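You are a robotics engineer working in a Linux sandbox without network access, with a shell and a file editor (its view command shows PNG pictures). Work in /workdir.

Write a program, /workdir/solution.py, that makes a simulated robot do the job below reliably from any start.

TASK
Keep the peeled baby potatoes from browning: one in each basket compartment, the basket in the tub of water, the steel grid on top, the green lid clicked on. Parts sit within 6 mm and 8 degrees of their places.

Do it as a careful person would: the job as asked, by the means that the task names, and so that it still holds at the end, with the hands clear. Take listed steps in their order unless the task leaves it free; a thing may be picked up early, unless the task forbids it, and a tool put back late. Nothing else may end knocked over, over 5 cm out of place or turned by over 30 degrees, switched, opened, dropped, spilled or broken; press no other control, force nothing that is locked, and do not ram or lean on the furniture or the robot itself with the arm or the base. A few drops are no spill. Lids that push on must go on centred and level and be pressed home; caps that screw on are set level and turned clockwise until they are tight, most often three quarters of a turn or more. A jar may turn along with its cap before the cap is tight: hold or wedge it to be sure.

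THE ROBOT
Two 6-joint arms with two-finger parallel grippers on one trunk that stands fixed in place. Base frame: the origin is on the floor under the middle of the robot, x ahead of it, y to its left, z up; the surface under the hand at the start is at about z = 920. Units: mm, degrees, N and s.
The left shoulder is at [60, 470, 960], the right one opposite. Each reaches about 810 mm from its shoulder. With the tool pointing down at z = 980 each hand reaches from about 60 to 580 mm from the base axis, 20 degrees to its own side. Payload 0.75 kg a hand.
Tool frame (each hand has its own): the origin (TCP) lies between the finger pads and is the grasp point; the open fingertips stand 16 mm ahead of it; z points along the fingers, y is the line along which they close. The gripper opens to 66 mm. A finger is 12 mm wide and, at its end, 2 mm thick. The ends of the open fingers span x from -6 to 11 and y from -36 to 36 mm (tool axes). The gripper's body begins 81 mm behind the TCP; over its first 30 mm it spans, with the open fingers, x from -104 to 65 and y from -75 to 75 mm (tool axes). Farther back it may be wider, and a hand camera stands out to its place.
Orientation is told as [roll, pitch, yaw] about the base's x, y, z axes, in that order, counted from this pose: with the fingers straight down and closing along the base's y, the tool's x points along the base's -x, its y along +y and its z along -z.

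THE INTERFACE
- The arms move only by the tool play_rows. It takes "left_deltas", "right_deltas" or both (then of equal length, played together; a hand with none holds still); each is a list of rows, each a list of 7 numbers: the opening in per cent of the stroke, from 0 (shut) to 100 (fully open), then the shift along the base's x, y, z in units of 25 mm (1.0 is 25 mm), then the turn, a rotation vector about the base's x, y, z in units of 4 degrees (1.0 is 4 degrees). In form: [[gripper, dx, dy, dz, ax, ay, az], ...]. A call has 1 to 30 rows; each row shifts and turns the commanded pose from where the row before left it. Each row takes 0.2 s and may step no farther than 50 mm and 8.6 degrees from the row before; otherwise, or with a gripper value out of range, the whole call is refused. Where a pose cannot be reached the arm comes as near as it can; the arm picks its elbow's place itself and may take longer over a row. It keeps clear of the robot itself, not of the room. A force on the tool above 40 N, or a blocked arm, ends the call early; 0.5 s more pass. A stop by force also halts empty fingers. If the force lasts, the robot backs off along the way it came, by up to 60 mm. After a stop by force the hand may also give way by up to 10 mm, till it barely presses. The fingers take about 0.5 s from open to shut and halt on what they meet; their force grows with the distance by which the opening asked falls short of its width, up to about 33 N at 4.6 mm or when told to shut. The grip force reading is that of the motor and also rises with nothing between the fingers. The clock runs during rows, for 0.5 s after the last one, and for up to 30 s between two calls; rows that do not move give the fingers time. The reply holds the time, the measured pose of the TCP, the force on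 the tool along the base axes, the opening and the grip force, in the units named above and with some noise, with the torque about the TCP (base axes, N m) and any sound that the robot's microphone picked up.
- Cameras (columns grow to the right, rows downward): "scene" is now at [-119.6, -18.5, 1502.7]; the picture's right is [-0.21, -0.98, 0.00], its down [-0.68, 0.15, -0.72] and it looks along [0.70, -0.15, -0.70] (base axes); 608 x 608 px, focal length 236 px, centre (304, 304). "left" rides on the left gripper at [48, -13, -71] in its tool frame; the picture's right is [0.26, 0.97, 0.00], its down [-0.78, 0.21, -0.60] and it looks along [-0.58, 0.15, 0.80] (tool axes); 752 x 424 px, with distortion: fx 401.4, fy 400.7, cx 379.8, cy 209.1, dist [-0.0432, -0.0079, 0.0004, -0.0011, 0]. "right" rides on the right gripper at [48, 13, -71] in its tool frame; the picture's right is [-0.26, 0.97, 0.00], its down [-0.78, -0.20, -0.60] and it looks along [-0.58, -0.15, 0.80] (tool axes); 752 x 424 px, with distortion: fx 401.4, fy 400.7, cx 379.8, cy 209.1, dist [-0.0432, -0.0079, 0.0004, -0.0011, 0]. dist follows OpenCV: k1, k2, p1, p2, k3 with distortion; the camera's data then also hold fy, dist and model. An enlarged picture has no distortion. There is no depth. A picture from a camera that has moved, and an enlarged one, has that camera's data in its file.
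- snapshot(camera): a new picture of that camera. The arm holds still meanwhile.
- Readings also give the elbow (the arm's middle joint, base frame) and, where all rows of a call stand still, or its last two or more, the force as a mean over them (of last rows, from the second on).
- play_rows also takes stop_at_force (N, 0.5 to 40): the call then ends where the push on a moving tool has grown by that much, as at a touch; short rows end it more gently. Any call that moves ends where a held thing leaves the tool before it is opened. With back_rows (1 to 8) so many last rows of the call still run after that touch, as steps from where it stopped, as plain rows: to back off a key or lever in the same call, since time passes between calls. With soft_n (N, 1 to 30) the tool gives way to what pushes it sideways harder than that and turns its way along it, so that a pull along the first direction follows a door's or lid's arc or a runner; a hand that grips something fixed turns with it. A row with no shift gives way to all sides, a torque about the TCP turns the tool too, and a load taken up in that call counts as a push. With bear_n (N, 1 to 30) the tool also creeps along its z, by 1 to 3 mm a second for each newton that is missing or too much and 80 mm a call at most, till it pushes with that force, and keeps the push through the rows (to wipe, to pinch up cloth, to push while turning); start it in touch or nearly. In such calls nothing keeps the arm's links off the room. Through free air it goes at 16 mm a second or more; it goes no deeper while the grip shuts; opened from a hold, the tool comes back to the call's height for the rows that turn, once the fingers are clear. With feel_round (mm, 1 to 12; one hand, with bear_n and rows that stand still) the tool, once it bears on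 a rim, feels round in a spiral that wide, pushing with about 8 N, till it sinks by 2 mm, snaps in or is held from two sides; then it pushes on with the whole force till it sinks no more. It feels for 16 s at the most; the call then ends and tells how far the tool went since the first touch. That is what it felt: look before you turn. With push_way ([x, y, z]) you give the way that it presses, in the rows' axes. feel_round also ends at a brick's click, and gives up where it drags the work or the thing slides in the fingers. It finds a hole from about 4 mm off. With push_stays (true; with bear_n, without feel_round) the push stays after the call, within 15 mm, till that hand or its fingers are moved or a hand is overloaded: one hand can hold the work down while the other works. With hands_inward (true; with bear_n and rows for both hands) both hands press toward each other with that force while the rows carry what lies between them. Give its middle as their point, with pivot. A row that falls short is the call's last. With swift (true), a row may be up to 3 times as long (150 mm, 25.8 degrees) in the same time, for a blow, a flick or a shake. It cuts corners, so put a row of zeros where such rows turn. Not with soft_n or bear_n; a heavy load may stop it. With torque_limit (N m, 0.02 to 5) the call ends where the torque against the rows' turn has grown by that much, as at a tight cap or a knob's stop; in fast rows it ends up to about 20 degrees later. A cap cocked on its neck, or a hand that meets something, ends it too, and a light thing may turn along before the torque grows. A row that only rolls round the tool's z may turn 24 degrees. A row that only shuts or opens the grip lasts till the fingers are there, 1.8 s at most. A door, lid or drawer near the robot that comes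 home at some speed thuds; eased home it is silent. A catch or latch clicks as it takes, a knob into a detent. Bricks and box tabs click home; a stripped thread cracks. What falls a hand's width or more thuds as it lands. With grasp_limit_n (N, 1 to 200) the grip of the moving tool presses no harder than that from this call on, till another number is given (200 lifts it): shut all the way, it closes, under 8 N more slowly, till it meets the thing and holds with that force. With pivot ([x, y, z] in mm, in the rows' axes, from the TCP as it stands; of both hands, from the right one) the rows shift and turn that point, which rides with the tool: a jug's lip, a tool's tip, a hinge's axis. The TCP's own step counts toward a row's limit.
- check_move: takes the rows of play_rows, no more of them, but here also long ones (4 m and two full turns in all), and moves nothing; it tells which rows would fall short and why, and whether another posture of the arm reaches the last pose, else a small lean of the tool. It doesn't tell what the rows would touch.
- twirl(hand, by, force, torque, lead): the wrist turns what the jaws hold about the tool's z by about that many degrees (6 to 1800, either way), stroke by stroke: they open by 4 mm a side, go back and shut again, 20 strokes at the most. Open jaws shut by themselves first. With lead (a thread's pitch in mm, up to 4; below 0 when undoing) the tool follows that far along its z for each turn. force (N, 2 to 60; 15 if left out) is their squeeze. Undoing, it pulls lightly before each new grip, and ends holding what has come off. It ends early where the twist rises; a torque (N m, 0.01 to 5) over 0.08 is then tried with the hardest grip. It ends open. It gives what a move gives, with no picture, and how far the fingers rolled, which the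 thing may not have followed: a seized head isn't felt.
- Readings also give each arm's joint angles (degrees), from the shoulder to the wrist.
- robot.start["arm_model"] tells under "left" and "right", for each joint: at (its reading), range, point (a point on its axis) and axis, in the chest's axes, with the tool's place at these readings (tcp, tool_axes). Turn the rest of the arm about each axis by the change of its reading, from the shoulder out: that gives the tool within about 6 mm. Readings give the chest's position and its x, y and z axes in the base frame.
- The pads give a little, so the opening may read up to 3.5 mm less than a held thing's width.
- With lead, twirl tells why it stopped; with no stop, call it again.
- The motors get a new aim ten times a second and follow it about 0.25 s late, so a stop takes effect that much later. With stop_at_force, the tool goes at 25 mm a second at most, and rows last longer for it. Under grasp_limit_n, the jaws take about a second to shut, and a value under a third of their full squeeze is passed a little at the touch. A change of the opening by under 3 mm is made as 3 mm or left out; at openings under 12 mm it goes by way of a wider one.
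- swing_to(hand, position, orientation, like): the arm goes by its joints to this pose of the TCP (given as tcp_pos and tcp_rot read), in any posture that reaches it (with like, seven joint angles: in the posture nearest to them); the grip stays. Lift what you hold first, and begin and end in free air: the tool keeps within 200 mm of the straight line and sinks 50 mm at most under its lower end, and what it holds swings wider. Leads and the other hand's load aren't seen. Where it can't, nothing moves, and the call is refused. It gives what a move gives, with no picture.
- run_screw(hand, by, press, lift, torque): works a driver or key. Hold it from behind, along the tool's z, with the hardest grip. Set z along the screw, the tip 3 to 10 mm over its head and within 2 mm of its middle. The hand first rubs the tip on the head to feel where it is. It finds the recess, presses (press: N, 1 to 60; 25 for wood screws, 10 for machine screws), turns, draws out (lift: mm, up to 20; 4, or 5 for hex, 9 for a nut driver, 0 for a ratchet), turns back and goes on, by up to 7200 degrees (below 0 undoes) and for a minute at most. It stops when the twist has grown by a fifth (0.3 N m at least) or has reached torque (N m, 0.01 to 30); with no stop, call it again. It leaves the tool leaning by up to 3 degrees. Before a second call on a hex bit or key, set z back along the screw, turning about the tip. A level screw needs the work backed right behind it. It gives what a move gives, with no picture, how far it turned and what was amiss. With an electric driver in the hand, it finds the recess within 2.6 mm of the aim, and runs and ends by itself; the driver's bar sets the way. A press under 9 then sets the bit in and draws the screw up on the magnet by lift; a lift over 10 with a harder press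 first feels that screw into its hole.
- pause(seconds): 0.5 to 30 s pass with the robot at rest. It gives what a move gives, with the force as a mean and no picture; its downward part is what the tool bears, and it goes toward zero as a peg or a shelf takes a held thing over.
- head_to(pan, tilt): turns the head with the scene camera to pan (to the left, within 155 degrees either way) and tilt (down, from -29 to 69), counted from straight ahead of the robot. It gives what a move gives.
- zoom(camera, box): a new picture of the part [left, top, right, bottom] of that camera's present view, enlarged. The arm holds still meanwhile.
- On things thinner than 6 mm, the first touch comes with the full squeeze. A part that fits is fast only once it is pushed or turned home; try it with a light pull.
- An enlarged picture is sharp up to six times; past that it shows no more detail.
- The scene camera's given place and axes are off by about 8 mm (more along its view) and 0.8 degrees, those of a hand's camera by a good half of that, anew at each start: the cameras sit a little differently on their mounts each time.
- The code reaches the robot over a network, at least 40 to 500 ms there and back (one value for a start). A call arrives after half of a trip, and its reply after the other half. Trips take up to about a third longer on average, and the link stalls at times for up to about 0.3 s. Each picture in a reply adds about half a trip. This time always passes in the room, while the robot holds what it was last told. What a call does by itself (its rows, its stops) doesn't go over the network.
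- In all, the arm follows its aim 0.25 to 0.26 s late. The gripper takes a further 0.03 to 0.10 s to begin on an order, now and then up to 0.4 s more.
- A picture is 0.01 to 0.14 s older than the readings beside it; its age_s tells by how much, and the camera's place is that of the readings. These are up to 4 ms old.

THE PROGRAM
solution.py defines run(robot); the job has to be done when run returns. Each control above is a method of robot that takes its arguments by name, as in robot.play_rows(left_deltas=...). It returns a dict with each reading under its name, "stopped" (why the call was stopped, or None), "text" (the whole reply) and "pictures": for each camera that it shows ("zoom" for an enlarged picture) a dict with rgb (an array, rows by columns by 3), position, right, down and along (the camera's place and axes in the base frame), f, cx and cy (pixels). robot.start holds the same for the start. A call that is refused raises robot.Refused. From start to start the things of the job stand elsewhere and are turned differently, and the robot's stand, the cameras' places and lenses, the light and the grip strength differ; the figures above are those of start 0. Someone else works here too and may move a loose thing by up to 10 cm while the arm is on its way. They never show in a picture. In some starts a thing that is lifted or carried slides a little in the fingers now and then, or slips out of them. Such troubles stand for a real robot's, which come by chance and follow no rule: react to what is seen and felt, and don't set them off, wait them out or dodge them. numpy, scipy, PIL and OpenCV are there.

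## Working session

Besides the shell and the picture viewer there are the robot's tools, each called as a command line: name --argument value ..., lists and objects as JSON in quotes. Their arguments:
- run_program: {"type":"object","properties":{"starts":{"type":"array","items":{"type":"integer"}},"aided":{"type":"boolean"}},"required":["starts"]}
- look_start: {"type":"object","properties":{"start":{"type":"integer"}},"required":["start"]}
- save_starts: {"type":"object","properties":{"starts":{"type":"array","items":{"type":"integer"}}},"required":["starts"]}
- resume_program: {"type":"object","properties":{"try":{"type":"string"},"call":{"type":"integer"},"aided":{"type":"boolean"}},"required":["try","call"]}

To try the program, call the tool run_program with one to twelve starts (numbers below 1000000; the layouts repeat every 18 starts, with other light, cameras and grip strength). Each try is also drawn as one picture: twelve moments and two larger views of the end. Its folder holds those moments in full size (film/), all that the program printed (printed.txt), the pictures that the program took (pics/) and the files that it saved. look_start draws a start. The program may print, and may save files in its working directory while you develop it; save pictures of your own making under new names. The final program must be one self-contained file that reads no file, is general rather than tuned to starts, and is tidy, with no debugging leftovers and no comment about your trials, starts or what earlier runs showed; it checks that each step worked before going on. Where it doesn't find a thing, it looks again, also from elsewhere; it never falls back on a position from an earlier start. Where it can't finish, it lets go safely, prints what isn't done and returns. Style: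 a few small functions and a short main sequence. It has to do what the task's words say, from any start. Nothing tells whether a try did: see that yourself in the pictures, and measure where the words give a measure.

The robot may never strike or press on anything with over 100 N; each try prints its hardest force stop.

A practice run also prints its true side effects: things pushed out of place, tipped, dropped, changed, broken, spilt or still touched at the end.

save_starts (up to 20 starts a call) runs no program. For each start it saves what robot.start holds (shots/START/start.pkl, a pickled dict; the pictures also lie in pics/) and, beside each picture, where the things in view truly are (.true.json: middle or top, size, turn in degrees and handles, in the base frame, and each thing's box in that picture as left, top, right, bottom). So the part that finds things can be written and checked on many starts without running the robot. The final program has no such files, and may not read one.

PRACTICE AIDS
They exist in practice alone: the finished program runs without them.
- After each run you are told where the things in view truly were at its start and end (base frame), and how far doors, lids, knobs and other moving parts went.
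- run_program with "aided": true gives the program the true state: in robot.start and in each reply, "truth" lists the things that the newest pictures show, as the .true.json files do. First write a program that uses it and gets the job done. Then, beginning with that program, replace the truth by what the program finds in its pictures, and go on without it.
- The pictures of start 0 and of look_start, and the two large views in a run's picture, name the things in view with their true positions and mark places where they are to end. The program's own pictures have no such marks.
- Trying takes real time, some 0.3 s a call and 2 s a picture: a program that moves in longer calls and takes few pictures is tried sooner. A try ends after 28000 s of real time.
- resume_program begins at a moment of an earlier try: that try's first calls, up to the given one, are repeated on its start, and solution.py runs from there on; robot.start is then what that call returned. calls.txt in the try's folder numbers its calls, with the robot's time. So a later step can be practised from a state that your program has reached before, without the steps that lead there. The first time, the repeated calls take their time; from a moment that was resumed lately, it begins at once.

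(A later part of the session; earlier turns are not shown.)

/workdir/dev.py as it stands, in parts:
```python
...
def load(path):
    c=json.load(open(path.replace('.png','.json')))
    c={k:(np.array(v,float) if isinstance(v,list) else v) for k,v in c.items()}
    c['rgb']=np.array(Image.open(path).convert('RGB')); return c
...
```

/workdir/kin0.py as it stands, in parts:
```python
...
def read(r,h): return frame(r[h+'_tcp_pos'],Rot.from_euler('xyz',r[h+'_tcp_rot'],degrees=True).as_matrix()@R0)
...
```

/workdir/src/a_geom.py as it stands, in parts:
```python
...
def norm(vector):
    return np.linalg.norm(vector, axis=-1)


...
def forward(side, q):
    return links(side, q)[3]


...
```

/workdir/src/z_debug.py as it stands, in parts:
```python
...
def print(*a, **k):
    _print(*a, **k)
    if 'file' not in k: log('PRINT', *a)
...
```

```bash
cd /workdir; grep -n -v -E "sight|fit_errors|settle" runs/011_start89/log.txt | cut -c1-230 | sed -n '/free_compartments \[.\]/,$p' | head -120
```

```text
138:[151 272s] free_compartments [3] (2 calls 2.9s)
139:[153 272s] loose_potatoes [] (0 calls 0.6s)
140:[154 280s] swing right [ 464.2 -134.4 1167.3] lean 60 to 44 x 44 q [ 37.  -5.  93.  11.  32. 170.] miss [ 9.7  1.4  0.1  1.4 -0.3  0.4] (1 calls 6.1s)
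141:[155 280s] loose_potatoes ['[510.7 -32.2 937. ] 116 1.00'] (0 calls 0.1s)
142:[156 280s] resting_places [array([316.4, 111.9, 945.1]), array([316.4, 141.9, 945.1]), array([311.4, 171.9, 945.1])] (1 calls 1.5s)
143:[156 280s] plan_step cost 24.3 right [-8.7  3.7  7.3] lean 52 to -23 x 180 open 52 end [316.4 111.9 945.1] tilt 0.0 yaw 56 (1 calls 3.1s)
144:[158 292s] swing right [513.9 -93.1 984.1] lean 52 to 93 x -64 q [  23.   33.   72.   59.   63. -104.] miss [-2.6 -0.9  1.8 -1.5 -0.1 -0. ] (2 calls 11.4s)
146:[159 292s] crossing [510.8 -32.5 938.1] from [510.7 -32.2 937. ] near [511.  -27.4 937. ] turn 116 116 match 0.94 truth [(514, -47, 936, 22)] (0 calls 0.0s)
147:[165 299s] glide right [511.3 -42.  945.4] lean 52 to 93 x -64 miss [-2.1  3.8 -0.1 -0.2  0.2  0.2] w 52.1 (6 calls 7.6s)
149:[174 309s] grip right width 38.6 (1 calls 2.6s)
150:[174 309s] grasp cost 24.3 right [-8.7  3.7  7.3] lean 52 to -23 x 180 open 52 end [316.4 111.9 945.1] tilt 0.0 yaw 56 held [-1.5 -2.6  8.7] (15 calls 21.2s)
151:[178 315s] glide right [ 509.2  -40.7 1055.8] lean 52 to 93 x -64 miss [ 4.5 -4.8 -7.1 -0.5  0.2 -0.6] w 38.9 (4 calls 8.7s)
152:[179 316s] glide right [ 488.9  -26.1 1055.8] lean 52 to 87 x -70 miss [-1.1  2.4  0.9  0.   0.3 -0.2] w 38.9 (1 calls 2.1s)
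153:[180 317s] glide right [ 468.6  -11.3 1055.8] lean 52 to 81 x -76 miss [ 1.6  1.3 -1.3 -0.   0.1 -0. ] w 38.9 (1 calls 1.9s)
154:[181 319s] glide right [ 448.4    3.5 1055.8] lean 52 to 75 x -82 miss [ 0.3  0.  -1.6 -0.5  0.1 -0.1] w 38.9 (1 calls 2.4s)
155:[182 320s] glide right [ 428.2   18.4 1055.8] lean 52 to 69 x -88 miss [ 0.9 -1.  -1.4 -0.3  0.2 -0.7] w 38.9 (1 calls 2.0s)
156:[183 322s] glide right [ 408.1   33.4 1055.8] lean 52 to 63 x -94 miss [ 1.7 -0.5 -1.6 -0.5  0.3 -0.2] w 38.9 (1 calls 1.9s)
157:[184 323s] glide right [ 388.    48.5 1055.8] lean 52 to 57 x -100 miss [ 1.4 -1.3 -1.7 -0.8  0.3 -0.6] w 38.9 (1 calls 2.0s)
158:[185 325s] glide right [ 368.    63.6 1055.8] lean 52 to 51 x -106 miss [  1.2   1.4 -13.6  -1.4   0.7   0.1] w 38.9 (1 calls 1.9s)
159:[186 326s] glide right [ 348.    78.8 1055.8] lean 52 to 45 x -112 miss [ 0.3  0.7 -2.2 -0.7  0.6 -0. ] w 38.9 (1 calls 1.8s)
160:[188 329s] glide right [ 328.2   94.  1007.4] lean 52 to 39 x -118 miss [-0.1 -1.4 -4.  -0.8  0.5 -0.2] w 38.9 (2 calls 4.1s)
161:[190 332s] glide right [308.4 109.2 973.8] lean 52 to 33 x -124 miss [0.8 1.  2.6 0.3 0.1 0.2] w 37.9 (2 calls 5.2s)
162:[193 335s] glide right [308.4 109.2 948.8] lean 52 to 33 x -124 miss [-0.1 -1.4 -0.9 -0.1  0.2 -0.3] w 37.9 (3 calls 3.7s)
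164:[194 337s] grip right width 52.1 (1 calls 1.7s)
165:[199 343s] glide right [266.   82.2 989.9] lean 52 to 34 x -124 miss [-0.3 -0.3 -0.4  0.1 -0.2 -0.2] w 52.1 (5 calls 6.6s)
166:[201 352s] swing right [ 300. -517. 1160.] lean 0 to 0 x 180 q [-17. -20.  88.   3. 110. -13.] miss [  5.8   2.4 -13.7  -0.3   0.7   1.2] (2 calls 8.6s)
168:[202 352s] look_again basket moved 0.2 [457.9 334.9 920.1] tilt 0.0 yaw 1 (1 calls 1.9s)
169:[203 352s] free_compartments [3] (2 calls 3.5s)
170:[205 352s] loose_potatoes ['[322.  113.1 941. ] 48 1.00'] (0 calls 0.7s)
171:[205 352s] plan_step cost 0.7 left [0. 0. 8.] lean 0 to 0 x -0 open 62 end None (0 calls 0.4s)
172:[206 360s] swing left [ 322.   113.1 1014. ] lean 0 to 0 x 48 q [-54.  19.  73.  -1.  90.  80.] miss [ 5.6 -3.9  1.1 -1.3 -0.8 -0.1] (1 calls 7.0s)
174:[208 361s] crossing [320.2 111.9 943.4] from [322.  113.1 941. ] near [319.8 110.1 941. ] turn 48 56 match 1.00 truth [(323, 100, 945, 3)] (0 calls 0.0s)
175:[214 367s] glide left [320.2 111.9 951.4] lean 0 to 0 x 48 miss [-0.1 -0.1 -0.9 -0.1 -0.2  0.1] w 62.2 (6 calls 6.6s)
177:[215 370s] grip left width 37.2 (1 calls 3.2s)
178:[215 370s] grasp cost 0.7 left [0. 0. 8.] lean 0 to 0 x -0 open 62 end None held [ 0.2 -0.3  7.7] (7 calls 9.8s)
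179:[218 374s] glide left [320.4 111.5 991.1] lean 0 to 164 x 48 miss [-0.5  0.7  6.4 -0.4 -0.6 -0. ] w 37.2 (3 calls 5.7s)
180:[218 374s] plan_drop cost 12.7 left [ 29.3 -29.7  52. ] lean 16 to -45 x -45 open 45 end None (0 calls 0.0s)
181:[220 386s] swing left [ 487.5  305.5 1017.4] lean 16 to -44 x -44 q [ -20.   10.   83.   -7.   71. -152.] miss [  1.9  -0.1 -17.9  -1.    2.6  -0.1] (2 calls 16.1s)
184:[222 387s] look_again basket moved 0.5 [458.3 335.3 919.9] tilt 0.0 yaw 1 (1 calls 2.3s)
186:[229 395s] glide left [488.  305.9 971.9] lean 16 to -44 x -44 miss [-0.5  0.8 -0.5  0.1  0.2  0.2] w 37.2 (6 calls 8.5s)
188:[230 396s] grip left width 46.3 (1 calls 2.3s)
189:[234 400s] glide left [ 488.   305.9 1017.2] lean 16 to -44 x -44 miss [-0.1  0.3  2.2 -0.1 -0.2  0.3] w 46.3 (4 calls 4.4s)
190:[235 406s] swing left [ 300.  517. 1160.] lean 0 to 0 x 180 q [ 10. -19.  88.  -4. 109.  12.] miss [  3.7   3.7 -10.1   1.8   3.3   0.9] (1 calls 5.4s)
192:[236 406s] look_again basket moved 0.5 [457.9 335.  920. ] tilt 0.1 yaw 1 (1 calls 2.3s)
193:[237 406s] free_compartments [] (2 calls 3.6s)
195:[238 406s] look_again tub moved 1.7 [389.7 -27.5 920.1] tilt 0.2 yaw 0 (1 calls 1.3s)
196:[239 406s] find_post None [457.9 335.  920. ] tilt 0.1 yaw 1 tub [389.7 -27.5 920.1] truth [(467, 322, 963, 0)] [] (2 calls 2.6s)
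198:[240 406s] look_again basket moved 0.4 [458.2 335.2 919.9] tilt 0.0 yaw 1 (1 calls 2.0s)
199:[241 406s] free_compartments [] (2 calls 3.7s)
201:[242 406s] look_again tub moved 0.1 [389.8 -27.4 920.1] tilt 0.1 yaw 0 (1 calls 1.4s)
202:[243 406s] resting_places [array([314.8, 122.6, 928.1]), array([329.8, 142.6, 928.1]), array([309.8, 162.6, 928.1])] (1 calls 1.4s)
203:[243 406s] plan_step cost 6.3 left [ 0.  0. 80.] lean 0 to 0 x 130 open 44 end [314.8 122.6 928.1] tilt 0.0 yaw 1 (1 calls 2.8s)
204:[244 415s] swing left [ 458.1  335.2 1064.9] lean 0 to 5 x 131 q [-20.  15.  70.  -1.  97.  32.] miss [ 3.2  1.3  5.  -0.5 -1.   0.2] (1 calls 4.7s)
207:[252 422s] glide left [ 458.2  335.5 1000. ] lean 0 to 5 x 131 miss [ 0.9  1.5 -1.1 -0.   0.4 -0.1] w 43.0 (6 calls 6.1s)
209:[258 429s] grip left width 13.0 (1 calls 2.9s)
210:[258 429s] grasp cost 6.3 left [ 0.  0. 80.] lean 0 to 0 x 130 open 44 end [314.8 122.6 928.1] tilt 0.0 yaw 1 held [-0.1 -0.  80.6] (12 calls 13.7s)
211:[259 431s] glide left [ 458.1  335.8 1025.5] lean 0 to -45 x 131 miss [-0.1  0.1  5.6 -0.1 -0.6 -0. ] w 13.2 (1 calls 2.9s)
212:[260 432s] glide left [ 445.   316.4 1025.5] lean 0 to -45 x 131 miss [-3.1  1.1  5.1 -0.3 -0.9 -0.1] w 13.2 (1 calls 2.6s)
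213:[261 433s] glide left [ 432.   297.  1025.5] lean 0 to -45 x 131 miss [ 1.5 -0.8 -1.1 -0.1  0.1  0.2] w 13.2 (1 calls 2.3s)
214:[262 435s] STOPPED stopped in row 4 (left hand): the held thing left the tool; the commanded pose is now the measured one
215:[262 435s] glide TROUBLE the left arm stopped: stopped in row 4 (left hand): the held thing left the tool; the commanded pose is now the measured one
216:[262 435s] PRINT Starting the step anew: the left arm stopped: stopped in row 4 (left hand): the held thing left the tool; the commanded pose is now the measured one.
217:[263 437s] grip left width 0.0 (1 calls 1.1s)
218:[264 438s] grip left width 13.9 (1 calls 1.1s)
219:[269 444s] glide left [ 419.4  276.7 1093.7] lean 1 to -19 x 131 miss [ 0.4 -0.5 -0.9  0.3  0.5  0.1] w 13.9 (5 calls 6.5s)
220:[269 444s] let_go left (7 calls 8.7s)
221:[269 444s] let_go right (0 calls 0.0s)
222:[270 448s] swing left [ 300.  517. 1160.] lean 0 to 0 x 180 q [  8. -16.  87.  -1. 110.  10.] miss [-4.1  0.4 -3.2 -0.2 -0.2  0. ] (1 calls 3.5s)
223:[272 450s] reset_aim left (2 calls 1.2s)
225:[273 450s] look_again tub moved 0.0 [389.9 -27.5 920.1] tilt 0.1 yaw 0 (1 calls 1.1s)
226:[274 450s] find_post None [421.4 275.8 948.2] tilt 0.7 yaw 0 tub [389.9 -27.5 920.1] truth [(431, 271, 965, 1)] [] (2 calls 2.2s)
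228:[275 450s] look_again basket moved 20.0 [422.1 283.1 966.8] tilt 1.2 yaw 1 (1 calls 1.4s)
229:[276 450s] free_compartments [0, 3] (2 calls 2.5s)
230:[278 450s] loose_potatoes [] (0 calls 0.5s)
231:[279 459s] swing right [ 462.9 -133.9 1167.3] lean 60 to 45 x 45 q [ 37.  -4.  93.  10.  32. 171.] miss [ 9.3 -3.6  6.3  2.1 -0.9  0.1] (1 calls 5.5s)
232:[280 459s] loose_potatoes [] (0 calls 0.1s)
233:[282 467s] swing right [ 300. -517. 1160.] lean 0 to 0 x 180 q [-17. -19.  91.   7. 106. -17.] miss [-9.3 -3.6  5.5 -4.1  1.4 -3.2] (2 calls 6.3s)
234:[283 474s] swing left [ 468.6  234.  1138.1] lean 55 to -34 x -34 q [ -28.   -7.   99.  -11.   35. -166.] miss [-0.4 -0.4  4.6 -0.6 -0.7  0.1] (1 calls 5.4s)
235:[284 474s] loose_potatoes [] (0 calls 0.3s)
236:[285 481s] swing left [ 300.  517. 1160.] lean 0 to 0 x 180 q [  9. -16.  89.  -2. 109.  10.] miss [-4.4  0.9  6.1  0.4 -0.4 -0.1] (1 calls 5.6s)
237:[286 487s] swing right [ 464.1 -285.4 1138.4] lean 55 to 29 x 29 q [ 21. -18. 108.  10.  34. 170.] miss [ 9.2 -5.6 -5.3  1.5  0.2 -0. ] (1 calls 6.8s)
238:[287 487s] loose_potatoes [] (0 calls 0.2s)
239:[289 495s] swing right [ 300. -517. 1160.] lean 0 to 0 x 180 q [-18. -19.  91.   7. 107. -17.] miss [-7.6 -3.5  6.  -4.3  1.  -3.1] (2 calls 6.7s)
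240:[290 502s] swing left [ 457.6  409.3 1182. ] lean 50 to -15 x -15 q [  -6.  -18.   98.  -10.   51. -167.] miss [ 1.  -2.7 -2.6 -0.5 -0.   0.1] (1 calls 5.4s)
241:[291 502s] loose_potatoes [] (0 calls 0.1s)
242:[292 509s] swing left [ 300.  517. 1160.] lean 0 to 0 x 180 q [  8. -17.  89.  -1. 109.  10.] miss [ 0.4  2.2 -0.4 -0.1  0.9 -0.3] (1 calls 6.9s)
243:[294 517s] swing right [ 461.6 -451.4 1144. ] lean 50 to 8 x 8 q [ -2. -22. 109.  10.  44. 168.] miss [ 1.6 -4.9 -0.5  1.6 -1.1  0.2] (2 calls 7.3s)
244:[295 517s] loose_potatoes [] (0 calls 0.2s)
245:[296 523s] swing right [ 314.6 -109.2 1138.4] lean 55 to 60 x 60 q [ 51. -19. 110.  12.  32. 169.] miss [ 4.3  3.6 -5.8 -0.7  0.5  0.5] (1 calls 4.5s)
246:[297 523s] loose_potatoes [] (0 calls 0.1s)
247:[298 530s] swing right [ 300. -517. 1160.] lean 0 to 0 x 180 q [-18. -19.  91.   7. 107. -17.] miss [-8.6 -2.8  5.6 -4.2  1.1 -2.7] (1 calls 7.5s)
248:[299 536s] swing left [ 339.9  203.6 1189.3] lean 40 to -50 x -50 q [ -40.  -15.   90.   -8.   67. -167.] miss [-0.7 -3.1 -0.6 -0.6  0.3  0.5] (1 calls 6.1s)
249:[300 536s] loose_potatoes [] (0 calls 0.0s)
250:[301 543s] swing left [ 300.  517. 1160.] lean 0 to 0 x 180 q [  8. -16.  88.  -1. 109.  10.] miss [-3.7  0.8  3.2 -0.  -0.1 -0.3] (1 calls 5.5s)
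251:[303 551s] swing right [ 321.1 -267.7 1147.8] lean 45 to 44 x 44 q [ 32. -34. 114.   9.  55. 169.] miss [ 2.8  1.2 -1.4  2.4  0.5  0.3] (2 calls 5.6s)
252:[304 551s] loose_potatoes [] (0 calls 0.1s)
253:[305 558s] swing right [ 300. -517. 1160.] lean 0 to 0 x 180 q [-18. -20.  91.   6. 106. -16.] miss [-3.4 -3.   2.1 -3.5  2.2 -2. ] (1 calls 4.3s)
254:[306 564s] swing left [ 338.8  383.2 1150.4] lean 35 to -24 x -24 q [ -14.  -31.  107.   -8.   70. -167.] miss [ 1.4 -0.9 -3.4 -0.1  0.1 -0. ] (1 calls 4.9s)
255:[307 564s] loose_potatoes [] (0 calls 0.1s)
256:[308 571s] swing left [ 300.  517. 1160.] lean 0 to 0 x 180 q [  9. -17.  89.  -2. 109.  10.] miss [0.4 1.5 1.5 0.1 0.4 0.1] (1 calls 4.9s)
257:[310 579s] swing right [ 353.8 -437.2 1148.9] lean 30 to 14 x 14 q [  1. -30. 105.   6.  75. 169.] miss [-0.6 -0.9  0.2  1.9 -1.   0.5] (2 calls 6.3s)
258:[311 579s] loose_potatoes [] (0 calls 0.1s)
259:[311 579s] PRINT Starting the step anew: no loose potato is to be seen within reach.
260:[311 579s] let_go left (0 calls 0.0s)
261:[311 579s] let_go right (0 calls 0.0s)
262:[313 586s] swing right [ 300. -517. 1160.] lean 0 to 0 x 180 q [-17. -20.  91.   5. 107. -15.] miss [ 0.5 -2.1  1.1 -2.6  1.6 -1. ] (2 calls 5.5s)
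264:[314 586s] look_again tub moved 0.0 [389.8 -27.5 920.1] tilt 0.1 yaw 0 (1 calls 1.0s)
265:[315 586s] find_post None [422.1 283.1 966.8] tilt 1.2 yaw 1 tub [389.8 -27.5 920.1] truth [(431, 271, 965, 1)] [] (2 calls 2.4s)
267:[316 586s] look_again basket moved 0.4 [421.8 282.9 966.9] tilt 1.3 yaw -20 (1 calls 1.3s)
268:[317 586s] free_compartments [] (2 calls 2.4s)
270:[318 586s] look_again tub moved 0.0 [389.9 -27.5 920.1] tilt 0.2 yaw 0 (1 calls 1.0s)
271:[319 586s] resting_places [array([314.9, 122.5, 928.1]), array([314.9, 152.5, 928.1]), array([309.9, 182.5, 928.1])] (1 calls 1.2s)
272:[319 586s] plan_step cost 6.3 left [ 0.  0. 80.] lean 0 to 0 x 150 open 44 end [314.9 122.5 928.1] tilt 0.0 yaw -20 (1 calls 2.2s)
273:[320 593s] swing left [ 420.5  285.8 1111.9] lean 1 to -66 x 130 q [-27.  13.  63.  -2. 105.  24.] miss [ 0.3 -0.6  0.1 -0.3 -0.7 -0.2] (1 calls 3.9s)
276:[327 600s] glide left [ 426.1  284.3 1046.9] lean 1 to -66 x 130 miss [0.4 0.2 0.  0.1 0.1 0. ] w 43.9 (6 calls 4.3s)
278:[328 601s] grip left width 0.0 (1 calls 1.2s)
279:[328 601s] grasp TROUBLE the left hand closed to 0 mm, not on 14 mm
280:[328 601s] PRINT Starting the step anew: the left hand closed to 0 mm, not on 14 mm.
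281:[329 602s] grip left width 13.9 (1 calls 1.3s)
282:[334 609s] glide left [ 424.9  286.  1112.1] lean 2 to -71 x 130 miss [ 0.   0.7 -0.9  0.2  0.4  0.3] w 13.9 (5 calls 3.9s)
```

```bash
cd /workdir; f() { grep -n -v -E "fit_errors|settle" $1/log.txt | cut -c1-250 | grep -B$2 -A$3 "PRINT Starting" ; }; f runs/011_start77 8 22 | grep -v -E "swing (left|right) \[ 300" | head -130
```

```text
215:[265 394s] glide right [ 353.8  157.1 1111.6] lean 55 to 73 x 73 miss [ 0.4 -1.6 -1.6  0.1  0.1 -0.3] w 13.0 (4 calls 10.0s)
216:[266 395s] glide right [ 366.   135.7 1111.6] lean 55 to 73 x 73 miss [ 0.8 -3.6 20.5  1.2 -1.1  0.2] w 13.0 (1 calls 2.3s)
217:[268 398s] glide right [ 378.2  114.3 1111.6] lean 55 to 73 x 73 miss [ 5.6 -2.7 -0.8 -0.3 -0.4 -0.2] w 13.0 (2 calls 5.4s)
218:[269 400s] glide right [ 390.4   92.9 1111.6] lean 55 to 73 x 73 miss [  6.   -1.8 -11.6  -1.2   0.4  -0.5] w 12.8 (1 calls 2.6s)
219:[271 402s] glide right [ 402.6   71.4 1111.6] lean 55 to 73 x 73 miss [ 11.4  -4.3 -14.6  -1.7   0.1  -0.5] w 11.7 (2 calls 5.7s)
220:[272 404s] STOPPED stopped in row 4 (right hand): the held thing left the tool; the commanded pose is now the measured one
221:[272 404s] TEXT heard: thud
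222:[272 404s] glide TROUBLE the right arm stopped: stopped in row 4 (right hand): the held thing left the tool; the commanded pose is now the measured one
223:[272 404s] PRINT Starting the step anew: the right arm stopped: stopped in row 4 (right hand): the held thing left the tool; the commanded pose is now the measured one.
224:[272 404s] let_go left (0 calls 0.0s)
225:[273 405s] grip right width 0.0 (1 calls 2.4s)
226:[274 406s] grip right width 14.1 (1 calls 1.3s)
227:[279 412s] glide right [ 413.8   -9.5 1151. ] lean 55 to 69 x 73 miss [ 0.2  0.1 -0.1 -0.   0.1  0.3] w 14.1 (5 calls 6.5s)
228:[279 412s] let_go right (7 calls 10.2s)
230:[283 421s] reset_aim right (2 calls 1.6s)
231:[284 421s] sight rim match 0.67 [440.8  11.6 920. ] tilt 0.3 yaw -0 off [ 0.2  0.  -0.1  0.  -0.1  0. ] sd [2.2 0.6 1.6 0.3 0.3] truth [] (0 calls 0.0s)
232:[284 421s] look_again tub moved 0.0 [440.6  11.6 920.1] tilt 0.2 yaw -0 (1 calls 1.4s)
233:[285 421s] find_post None [ 436.1   43.5 1036. ] tilt 1.6 yaw -9 tub [440.6  11.6 920.1] truth [(483, 262, 976, 12)] [] (2 calls 2.5s)
234:[286 421s] sight basket none (0 calls 0.2s)
235:[289 421s] sight basket match 0.40 [480.3 256.5 934.9] tilt 11.6 yaw -6 off [-18.7  -9.5  14.9 -10.   -5.9  -6.9] sd [1.1 0.6 0.9 0.2 0.2] truth [(483, 262, 976, 12)] (0 calls 0.2s)
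236:[289 421s] look_again basket moved 239.9 [480.2 256.5 934.9] tilt 11.6 yaw -6 (4 calls 8.4s)
237:[290 421s] free_compartments [] (5 calls 10.0s)
238:[291 421s] sight rim match 0.67 [440.8  11.6 920. ] tilt 0.3 yaw -0 off [ 0.2 -0.  -0.1  0.  -0.1  0. ] sd [2.2 0.6 1.6 0.3 0.3] truth [] (0 calls 0.0s)
239:[291 421s] look_again tub moved 0.0 [440.6  11.5 920. ] tilt 0.2 yaw -0 (1 calls 1.2s)
240:[292 421s] resting_places [array([355.6, 161.5, 928. ]), array([355.6, 191.5, 928. ]), array([355.6, 221.5, 928. ])] (1 calls 1.2s)
241:[292 421s] plan_step cost 13.3 left [ 0.  0. 80.] lean 0 to 0 x 160 open 44 end [355.6 161.5 928. ] tilt 0.0 yaw -6 (1 calls 2.4s)
242:[293 431s] swing left [ 467.   282.5 1077. ] lean 12 to -63 x 154 q [-22.  13.  71.  -6.  89.   7.] miss [ 7.5 -1.5  1.9 -0.6 -0.7  0.1] (1 calls 4.6s)
244:[295 432s] sight basket match 0.47 [481.  257.2 934.3] tilt 11.5 yaw -6 off [ 0.8  0.8 -0.6  0.   0.1  0. ] sd [0.5 0.5 0.6 0.3 0.3] truth [(483, 262, 976, 12)] (0 calls 0.1s)
245:[301 438s] glide left [ 473.8  271.6 1012.7] lean 12 to -63 x 154 miss [ 0.   0.3  0.  -0.1 -0.   0.1] w 44.0 (6 calls 6.2s)
247:[302 439s] grip left width 13.0 (1 calls 3.2s)
--
284:[368 518s] glide right [ 355.7  156.3 1111.7] lean 55 to 74 x 73 miss [ 0.9 -0.1 -1.9 -0.3  0.1 -0.1] w 13.0 (4 calls 10.4s)
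285:[369 519s] glide right [ 367.7  135.1 1111.7] lean 55 to 74 x 73 miss [-0.3 -7.4 19.9  1.4 -0.8 -0.1] w 13.0 (1 calls 2.5s)
286:[371 522s] glide right [ 379.6  113.8 1111.7] lean 55 to 74 x 73 miss [ 7.2 -3.8 -1.5 -0.4 -0.4 -0.4] w 13.0 (2 calls 5.7s)
287:[373 525s] glide right [ 391.6   92.6 1111.7] lean 55 to 74 x 73 miss [  9.2  -3.6 -12.2  -1.1   0.4  -0.8] w 12.8 (2 calls 5.8s)
288:[375 528s] glide right [ 403.6   71.3 1111.7] lean 55 to 74 x 73 miss [ 11.5  -5.5 -15.4  -1.6   0.5  -0.6] w 12.1 (2 calls 6.1s)
289:[376 529s] STOPPED stopped in row 4 (right hand): the held thing left the tool; the commanded pose is now the measured one
290:[376 529s] TEXT heard: thud
291:[376 529s] glide TROUBLE the right arm stopped: stopped in row 4 (right hand): the held thing left the tool; the commanded pose is now the measured one
292:[376 529s] PRINT Starting the step anew: the right arm stopped: stopped in row 4 (right hand): the held thing left the tool; the commanded pose is now the measured one.
293:[376 529s] let_go left (0 calls 0.0s)
294:[377 530s] grip right width 0.0 (1 calls 1.7s)
295:[378 532s] grip right width 14.1 (1 calls 1.4s)
296:[383 538s] glide right [ 421.6  -12.8 1150.1] lean 54 to 70 x 73 miss [ 0.4  0.2 -0.7 -0.3  0.1  0.1] w 14.1 (5 calls 5.6s)
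297:[383 538s] let_go right (7 calls 8.7s)
299:[386 546s] reset_aim right (2 calls 1.4s)
300:[387 546s] sight rim match 0.69 [440.9  11.7 919.9] tilt 0.2 yaw -0 off [ 0.2  0.  -0.1 -0.  -0.1  0. ] sd [2.2 0.6 1.6 0.3 0.3] truth [] (0 calls 0.0s)
301:[387 546s] look_again tub moved 0.1 [440.8  11.7 920. ] tilt 0.2 yaw -0 (1 calls 1.1s)
302:[388 546s] find_post None [ 442.7   38.5 1033.6] tilt 1.9 yaw -9 tub [440.8  11.7 920. ] truth [(466, 223, 978, 13)] [] (2 calls 2.1s)
303:[389 546s] sight basket none (0 calls 0.1s)
304:[392 546s] sight basket match 0.29 [467.1 218.9 936.1] tilt 13.1 yaw 2 off [ -7.9 -11.1  16.1  -9.   -9.4   1.2] sd [1.1 0.6 1.  0.3 0.3] truth [(466, 223, 978, 13)] (0 calls 0.1s)
305:[392 546s] look_again basket moved 206.5 [467.1 218.9 936.1] tilt 13.1 yaw 36 (4 calls 7.3s)
306:[393 546s] free_compartments [] (5 calls 8.7s)
307:[394 546s] sight rim match 0.67 [440.9  11.7 919.9] tilt 0.2 yaw -0 off [ 0.2  0.  -0.1  0.  -0.1  0. ] sd [2.2 0.6 1.7 0.3 0.3] truth [] (0 calls 0.0s)
308:[394 546s] look_again tub moved 0.0 [440.7  11.7 920. ] tilt 0.2 yaw -0 (1 calls 1.0s)
309:[395 546s] resting_places [array([355.7, 161.7, 928. ]), array([355.7, 191.7, 928. ]), array([355.7, 221.7, 928. ])] (1 calls 1.1s)
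310:[395 546s] plan_step cost 13.6 left [ 0.  0. 80.] lean 0 to 0 x 100 open 44 end [355.7 161.7 928. ] tilt 0.0 yaw 36 (1 calls 1.9s)
311:[396 555s] swing left [ 443.2  241.3 1077.4] lean 13 to -43 x 135 q [-30.  10.  75.  -2.  84.  17.] miss [ 4.5 -2.5  0.3 -0.5 -0.6  0.2] (1 calls 4.8s)
313:[398 556s] sight basket match 0.45 [467.3 219.4 935.5] tilt 13.0 yaw 35 off [ 0.1  0.5 -0.6  0.   0.  -0.2] sd [0.6 0.5 0.6 0.3 0.3] truth [(466, 223, 978, 13)] (0 calls 0.1s)
314:[404 562s] glide left [ 454.1  231.7 1013.5] lean 13 to -43 x 135 miss [ 0.1 -0.8  0.  -0.   0.1 -0.1] w 44.0 (6 calls 6.2s)
316:[405 563s] grip left width 13.2 (1 calls 2.3s)
--
337:[449 613s] find_post None [355.  162.  929.6] tilt 0.3 yaw 36 tub [440.7  11.7 920. ] truth [(361, 161, 971, 0)] [] (2 calls 2.1s)
338:[450 613s] sight basket match 0.42 [355.4 162.1 928.2] tilt 0.0 yaw 35 off [ 0.4  0.1 -1.4  0.2  0.2 -0.1] sd [0.9 0.5 0.9 0.3 0.2] truth [(361, 161, 971, 0)] (0 calls 0.1s)
339:[450 613s] look_again basket moved 1.5 [355.4 162.1 928.2] tilt 0.0 yaw 35 (1 calls 1.3s)
340:[451 613s] free_compartments [] (2 calls 2.6s)
341:[452 613s] sight rim match 0.69 [440.8  11.7 919.9] tilt 0.2 yaw -0 off [ 0.1  0.  -0.1 -0.  -0.   0. ] sd [2.2 0.6 1.6 0.3 0.3] truth [] (0 calls 0.0s)
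342:[452 613s] look_again tub moved 0.1 [440.7  11.7 920. ] tilt 0.2 yaw -0 (1 calls 0.8s)
343:[453 613s] resting_places [array([360.7, 261.7, 928. ]), array([355.7, 291.7, 928. ])] (1 calls 1.1s)
344:[453 613s] plan_step none (1 calls 1.8s)
345:[453 613s] PRINT Starting the step anew: neither hand can get at it.
346:[453 613s] let_go left (0 calls 0.0s)
347:[453 613s] let_go right (0 calls 0.0s)
348:[454 613s] sight rim match 0.68 [440.9  11.7 920. ] tilt 0.2 yaw -0 off [ 0.2  0.  -0.1  0.  -0.1  0. ] sd [2.2 0.6 1.6 0.3 0.3] truth [] (0 calls 0.0s)
349:[454 613s] look_again tub moved 0.1 [440.7  11.7 920. ] tilt 0.2 yaw -0 (1 calls 1.8s)
350:[455 613s] find_post None [355.4 162.1 928.2] tilt 0.0 yaw 35 tub [440.7  11.7 920. ] truth [(361, 161, 971, 0)] [] (2 calls 2.9s)
351:[456 613s] sight basket match 0.42 [355.3 161.9 928.3] tilt 0.1 yaw 35 off [-0.2 -0.1  0.1  0.  -0.   0. ] sd [0.9 0.5 0.9 0.3 0.2] truth [(361, 161, 971, 0)] (0 calls 0.1s)
352:[456 613s] look_again basket moved 0.2 [355.3 161.9 928.3] tilt 0.1 yaw 35 (1 calls 1.8s)
353:[457 613s] free_compartments [] (2 calls 3.1s)
354:[458 613s] sight rim match 0.67 [440.9  11.7 919.9] tilt 0.2 yaw -0 off [ 0.2  0.  -0.1 -0.  -0.1  0. ] sd [2.2 0.6 1.6 0.3 0.3] truth [] (0 calls 0.0s)
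355:[458 613s] look_again tub moved 0.0 [440.7  11.7 920. ] tilt 0.2 yaw -0 (1 calls 1.1s)
356:[459 613s] resting_places [array([360.7, 261.7, 928. ]), array([355.7, 291.7, 928. ])] (1 calls 1.1s)
357:[459 613s] plan_step none (1 calls 1.7s)
358:[459 613s] PRINT Starting the step anew: neither hand can get at it.
359:[459 613s] let_go left (0 calls 0.0s)
360:[459 613s] let_go right (0 calls 0.0s)
361:[460 613s] sight rim match 0.67 [440.9  11.7 919.9] tilt 0.2 yaw -0 off [ 0.2  0.  -0.1 -0.  -0.1  0. ] sd [2.3 0.6 1.7 0.3 0.3] truth [] (0 calls 0.0s)
362:[460 613s] look_again tub moved 0.1 [440.7  11.7 920. ] tilt 0.2 yaw -0 (1 calls 1.4s)
363:[461 613s] find_post None [355.3 161.9 928.3] tilt 0.1 yaw 35 tub [440.7  11.7 920. ] truth [(361, 161, 971, 0)] [] (2 calls 2.9s)
364:[462 613s] sight basket match 0.43 [355.1 161.8 928.5] tilt 0.0 yaw 35 off [-0.2 -0.1  0.2 -0.   0.  -0. ] sd [0.9 0.5 0.9 0.3 0.2] truth [(361, 161, 971, 0)] (0 calls 0.1s)
365:[462 613s] look_again basket moved 0.3 [355.1 161.8 928.5] tilt 0.0 yaw 35 (1 calls 1.6s)
366:[463 613s] free_compartments [] (2 calls 2.8s)
367:[464 613s] sight rim match 0.68 [440.8  11.7 920. ] tilt 0.2 yaw -0 off [ 0.1  0.  -0.1 -0.  -0.   0. ] sd [2.2 0.6 1.6 0.3 0.3] truth [] (0 calls 0.0s)
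368:[464 613s] look_again tub moved 0.1 [440.8  11.7 920. ] tilt 0.2 yaw -0 (1 calls 1.1s)
369:[465 613s] resting_places [array([360.8, 261.7, 928. ]), array([355.8, 291.7, 928. ])] (1 calls 1.7s)
370:[465 613s] plan_step cost 9.6 right [-4.6 -1.7 77.4] lean 55 to 20 x 20 open 44 end [440.8  11.7 926. ] tilt 0.0 yaw 20 (1 calls 2.4s)
371:[467 630s] swing right [ 322.   114.  1043.2] lean 55 to 55 x 56 q [  69.   27.   73.  -26.   30. -150.] miss [ 0.1  2.8 12.1  1.3 -0.6  0. ] (2 calls 7.7s)
373:[469 631s] sight basket match 0.32 [355.4 161.5 928.5] tilt 0.2 yaw 35 off [ 0.3 -0.3  0.  -0.   0.2 -0.1] sd [0.5 0.5 0.5 0.3 0.3] truth [(361, 161, 971, 0)] (0 calls 0.1s)
374:[475 637s] glide right [ 352.8  157.6 1005.9] lean 55 to 55 x 56 miss [ 0.8 -0.2  0.5  0.5 -0.2 -0.1] w 44.0 (6 calls 5.0s)
376:[476 639s] grip right width 12.8 (1 calls 2.0s)
377:[476 639s] grasp cost 9.6 right [-4.6 -1.7 77.4] lean 55 to 20 x 20 open 44 end [440.8  11.7 926. ] tilt 0.0 yaw 20 held [-61.3  -0.3  48.4] (7 calls 7.0s)
378:[480 644s] glide right [ 353.3  157.8 1111.9] lean 55 to 55 x 55 miss [-0.4  1.1 -2.5 -0.2  0.1  0.2] w 12.8 (4 calls 8.7s)
379:[481 646s] glide right [ 365.3  136.5 1111.9] lean 55 to 53 x 53 miss [ 0.5 -7.6 20.5  1.4 -1.  -0.1] w 10.8 (1 calls 2.2s)
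380:[483 649s] glide right [ 377.3  115.2 1111.9] lean 55 to 51 x 51 miss [-10.    6.3  -1.4   0.1   0.7   0.6] w 10.8 (2 calls 5.9s)
381:[484 650s] glide right [ 389.3   93.9 1111.9] lean 55 to 49 x 49 miss [ 1.5 -1.1 -0.6 -0.1  0.1 -0.2] w 10.8 (1 calls 3.0s)
382:[485 652s] glide right [ 401.3   72.6 1111.9] lean 55 to 47 x 47 miss [-0.   0.  -1.7  0.1  0.2 -0.1] w 10.8 (1 calls 3.4s)
```

View /workdir/runs/011_start77/film.png

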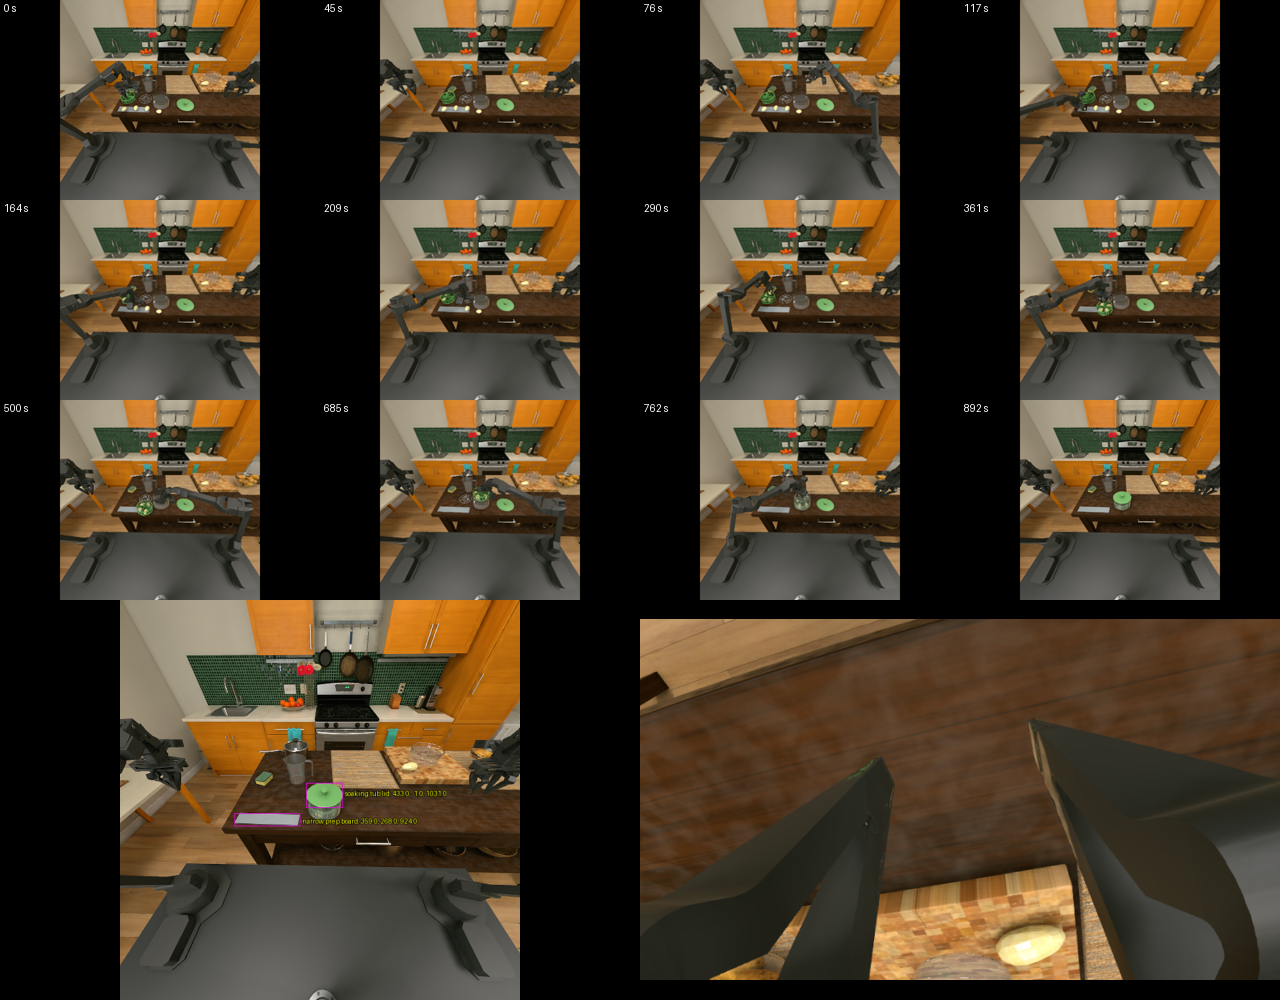

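```bash
cd /workdir; sed -n '255,275p' runs/011_start77/calls.txt | cut -c1-400; cat > t27.py <<'E'
import pickle,sys,numpy as np
exec(open('src/a_geom.py').read())
np.set_printoptions(precision=1,suppress=True,linewidth=200)
S=pickle.load(open(sys.argv[1]+'/servo.pkl','rb'))
tgt=np.array(eval(sys.argv[2]))
d=[norm(forward(s[0],s[2])[:3,3]-tgt) for s in S]
i=[k for k in range(len(S)) if d[k]<15 and S[k][0]==sys.argv[3]][0]
for s in S[i-5:i+int(sys.argv[4])]:
    print(s[0], 'aim',s[1],'q',s[2],'lead',s[1]-s[2],'aimpos',forward(s[0],s[1])[:3,3],'pos',forward(s[0],s[2])[:3,3],'F',s[3])
E
python3 t27.py runs/011_start77 '[354,157,1112]' right 10; grep calibrate runs/011_start77/log.txt
```

```text
255 382.1 s play_rows
256 383.1 s play_rows
257 384.1 s play_rows
258 385.1 s play_rows
259 386.0 s play_rows
260 387.0 s play_rows
261 388.4 s play_rows
262 389.8 s play_rows
263 391.2 s play_rows
264 392.5 s play_rows
265 393.9 s play_rows
266 395.3 s play_rows
267 396.7 s play_rows
268 398.1 s play_rows
269 399.5 s play_rows
270 400.9 s play_rows
271 402.2 s play_rows
272 403.8 s play_rows
273 404.9 s play_rows
274 406.4 s play_rows
275 407.5 s play_rows
right aim [ 62.9  39.4  56.5  15.6  29.9 159.9] q [ 62.9  39.9  56.2  14.1  31.4 161.1] lead [-0.  -0.5  0.2  1.5 -1.5 -1.2] aimpos [ 354.6  163.1 1010. ] pos [ 354.5  160.5 1001.5] F [-4.2 -7.2 -0.9]
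right aim [ 62.9  39.4  56.5  15.6  29.9 159.9] q [ 62.9  40.   56.   13.6  31.7 162. ] lead [-0.  -0.6  0.5  2.  -1.8 -2. ] aimpos [ 354.6  163.1 1010. ] pos [ 355.   160.4 1001.2] F [-3.9 -7.9 -0.1]
right aim [ 62.8  39.   52.2  13.7  34.4 162.2] q [ 62.9  40.3  51.9  13.   36.5 162.9] lead [-0.  -1.3  0.4  0.8 -2.1 -0.7] aimpos [ 354.7  163.1 1036.3] pos [ 353.5  161.2 1016.8] F [-2.2 -5.4 -5. ]
right aim [ 62.8  38.6  46.7  11.3  39.2 165.2] q [ 62.9  40.4  45.7  10.1  41.6 166.1] lead [-0.1 -1.8  1.   1.2 -2.4 -0.9] aimpos [ 356.4  161.8 1070.3] pos [ 357.   161.2 1049.1] F [-3.6 -6.9 -5.6]
right aim [ 62.8  39.3  40.   10.1  44.8 167.1] q [ 62.9  40.9  38.5   9.5  47.6 167.5] lead [-0.1 -1.6  1.5  0.6 -2.8 -0.3] aimpos [ 356.4  160.6 1100. ] pos [ 355.2  160.7 1084.2] F [-6.4 -8.7 -5.8]
right aim [ 62.7  42.4  29.5   8.4  52.2 169.5] q [ 62.9  45.3  25.6   7.6  56.2 170. ] lead [-0.2 -2.8  4.   0.8 -4.1 -0.5] aimpos [ 358.6  160.  1123.7] pos [ 358.3  161.  1108. ] F [-4.  -7.4 -5.2]
right aim [ 60.4  35.1  43.3  11.6  46.2 165.5] q [ 60.8  38.8  41.   10.7  49.2 166.4] lead [-0.4 -3.8  2.4  0.9 -3.  -0.9] aimpos [ 370.1  135.  1120.6] pos [ 369.1  141.7 1085.9] F [ 7.1 14.  -0.1]
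right aim [ 59.1  32.4  46.5  13.2  45.3 163.2] q [ 60.2  36.   44.5  12.2  48.  164.8] lead [-1.1 -3.6  2.   1.  -2.7 -1.6] aimpos [ 376.2  121.8 1130.1] pos [ 368.9  132.7 1095.9] F [ 6.  14.3 -0.6]
right aim [ 57.3  30.1  48.9  14.9  45.1 160.5] q [ 58.7  33.6  47.   14.   47.6 162.4] lead [-1.4 -3.5  1.8  0.9 -2.5 -1.9] aimpos [ 386.6  106.3 1139.8] pos [ 376.3  119.5 1106.9] F [ 5.5 13.5  0. ]
right aim [ 54.3  27.   54.2  18.2  43.9 155.7] q [ 56.1  29.6  52.2  17.8  46.2 157.5] lead [-1.9 -2.7  2.1  0.4 -2.3 -1.8] aimpos [ 403.4   81.6 1138. ] pos [ 387.7   97.4 1117.5] F [ 3.4 11.3  3. ]
right aim [ 52.8  25.9  56.8  19.7  43.5 153.5] q [ 55.2  28.1  54.4  18.9  45.6 155.5] lead [-2.4 -2.2  2.4  0.7 -2.1 -1.9] aimpos [ 411.9   69.7 1131.8] pos [ 392.    88.2 1119.8] F [ 1.8 10.4  3.7]
right aim [ 50.9  25.3  59.2  21.3  43.5 151.3] q [ 54.1  26.5  57.1  21.1  45.2 153.8] lead [-3.2 -1.1  2.2  0.2 -1.6 -2.4] aimpos [ 423.6   56.  1119.9] pos [ 394.1   78.5 1120.3] F [1.5 9.4 8.7]
right aim [ 49.1  25.7  59.7  21.2  45.4 150.4] q [ 49.1  25.7  59.7  21.3  45.4 150.3] lead [ 0.  -0.   0.  -0.1 -0.1  0.1] aimpos [ 435.6   42.8 1107.7] pos [ 435.4   42.9 1107.7] F [2.5 0.4 1.3]
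right aim [ 49.1  25.7  59.7  21.2  45.4 150.4] q [ 49.1  25.7  59.7  21.4  45.6 150.1] lead [ 0.  -0.   0.  -0.2 -0.2  0.3] aimpos [ 435.6   42.8 1107.7] pos [ 435.3   42.7 1107.4] F [-0.7 -1.6 -2.3]
right aim [ 48.7  23.4  61.9  21.6  45.7 149.9] q [ 48.8  24.7  61.2  21.5  45.9 149.9] lead [-0.1 -1.3  0.7  0.1 -0.2 -0. ] aimpos [ 431.9   32.8 1115.3] pos [ 433.3   36.7 1106. ] F [5.8 7.4 1.8]
[22 45s] calibrate [  0.8   0.1  -0.5  -1.4  -0.6  -1.   -0.    0.    0.   -0.2   0.2  -0.1   5.4   1.7  -4.7  -0.2  -0.1  -0.1 -10.8   1.1] (15 calls 38.7s)
[43 104s] calibrate [-0.6  0.2 -0.5  2.9 -1.  -2.3 -0.  -0.   0.1 -0.   0.3  0.   2.4  1.1  2.4  0.  -0.5 -0.1 -4.7 -4. ] (21 calls 65.7s)
```

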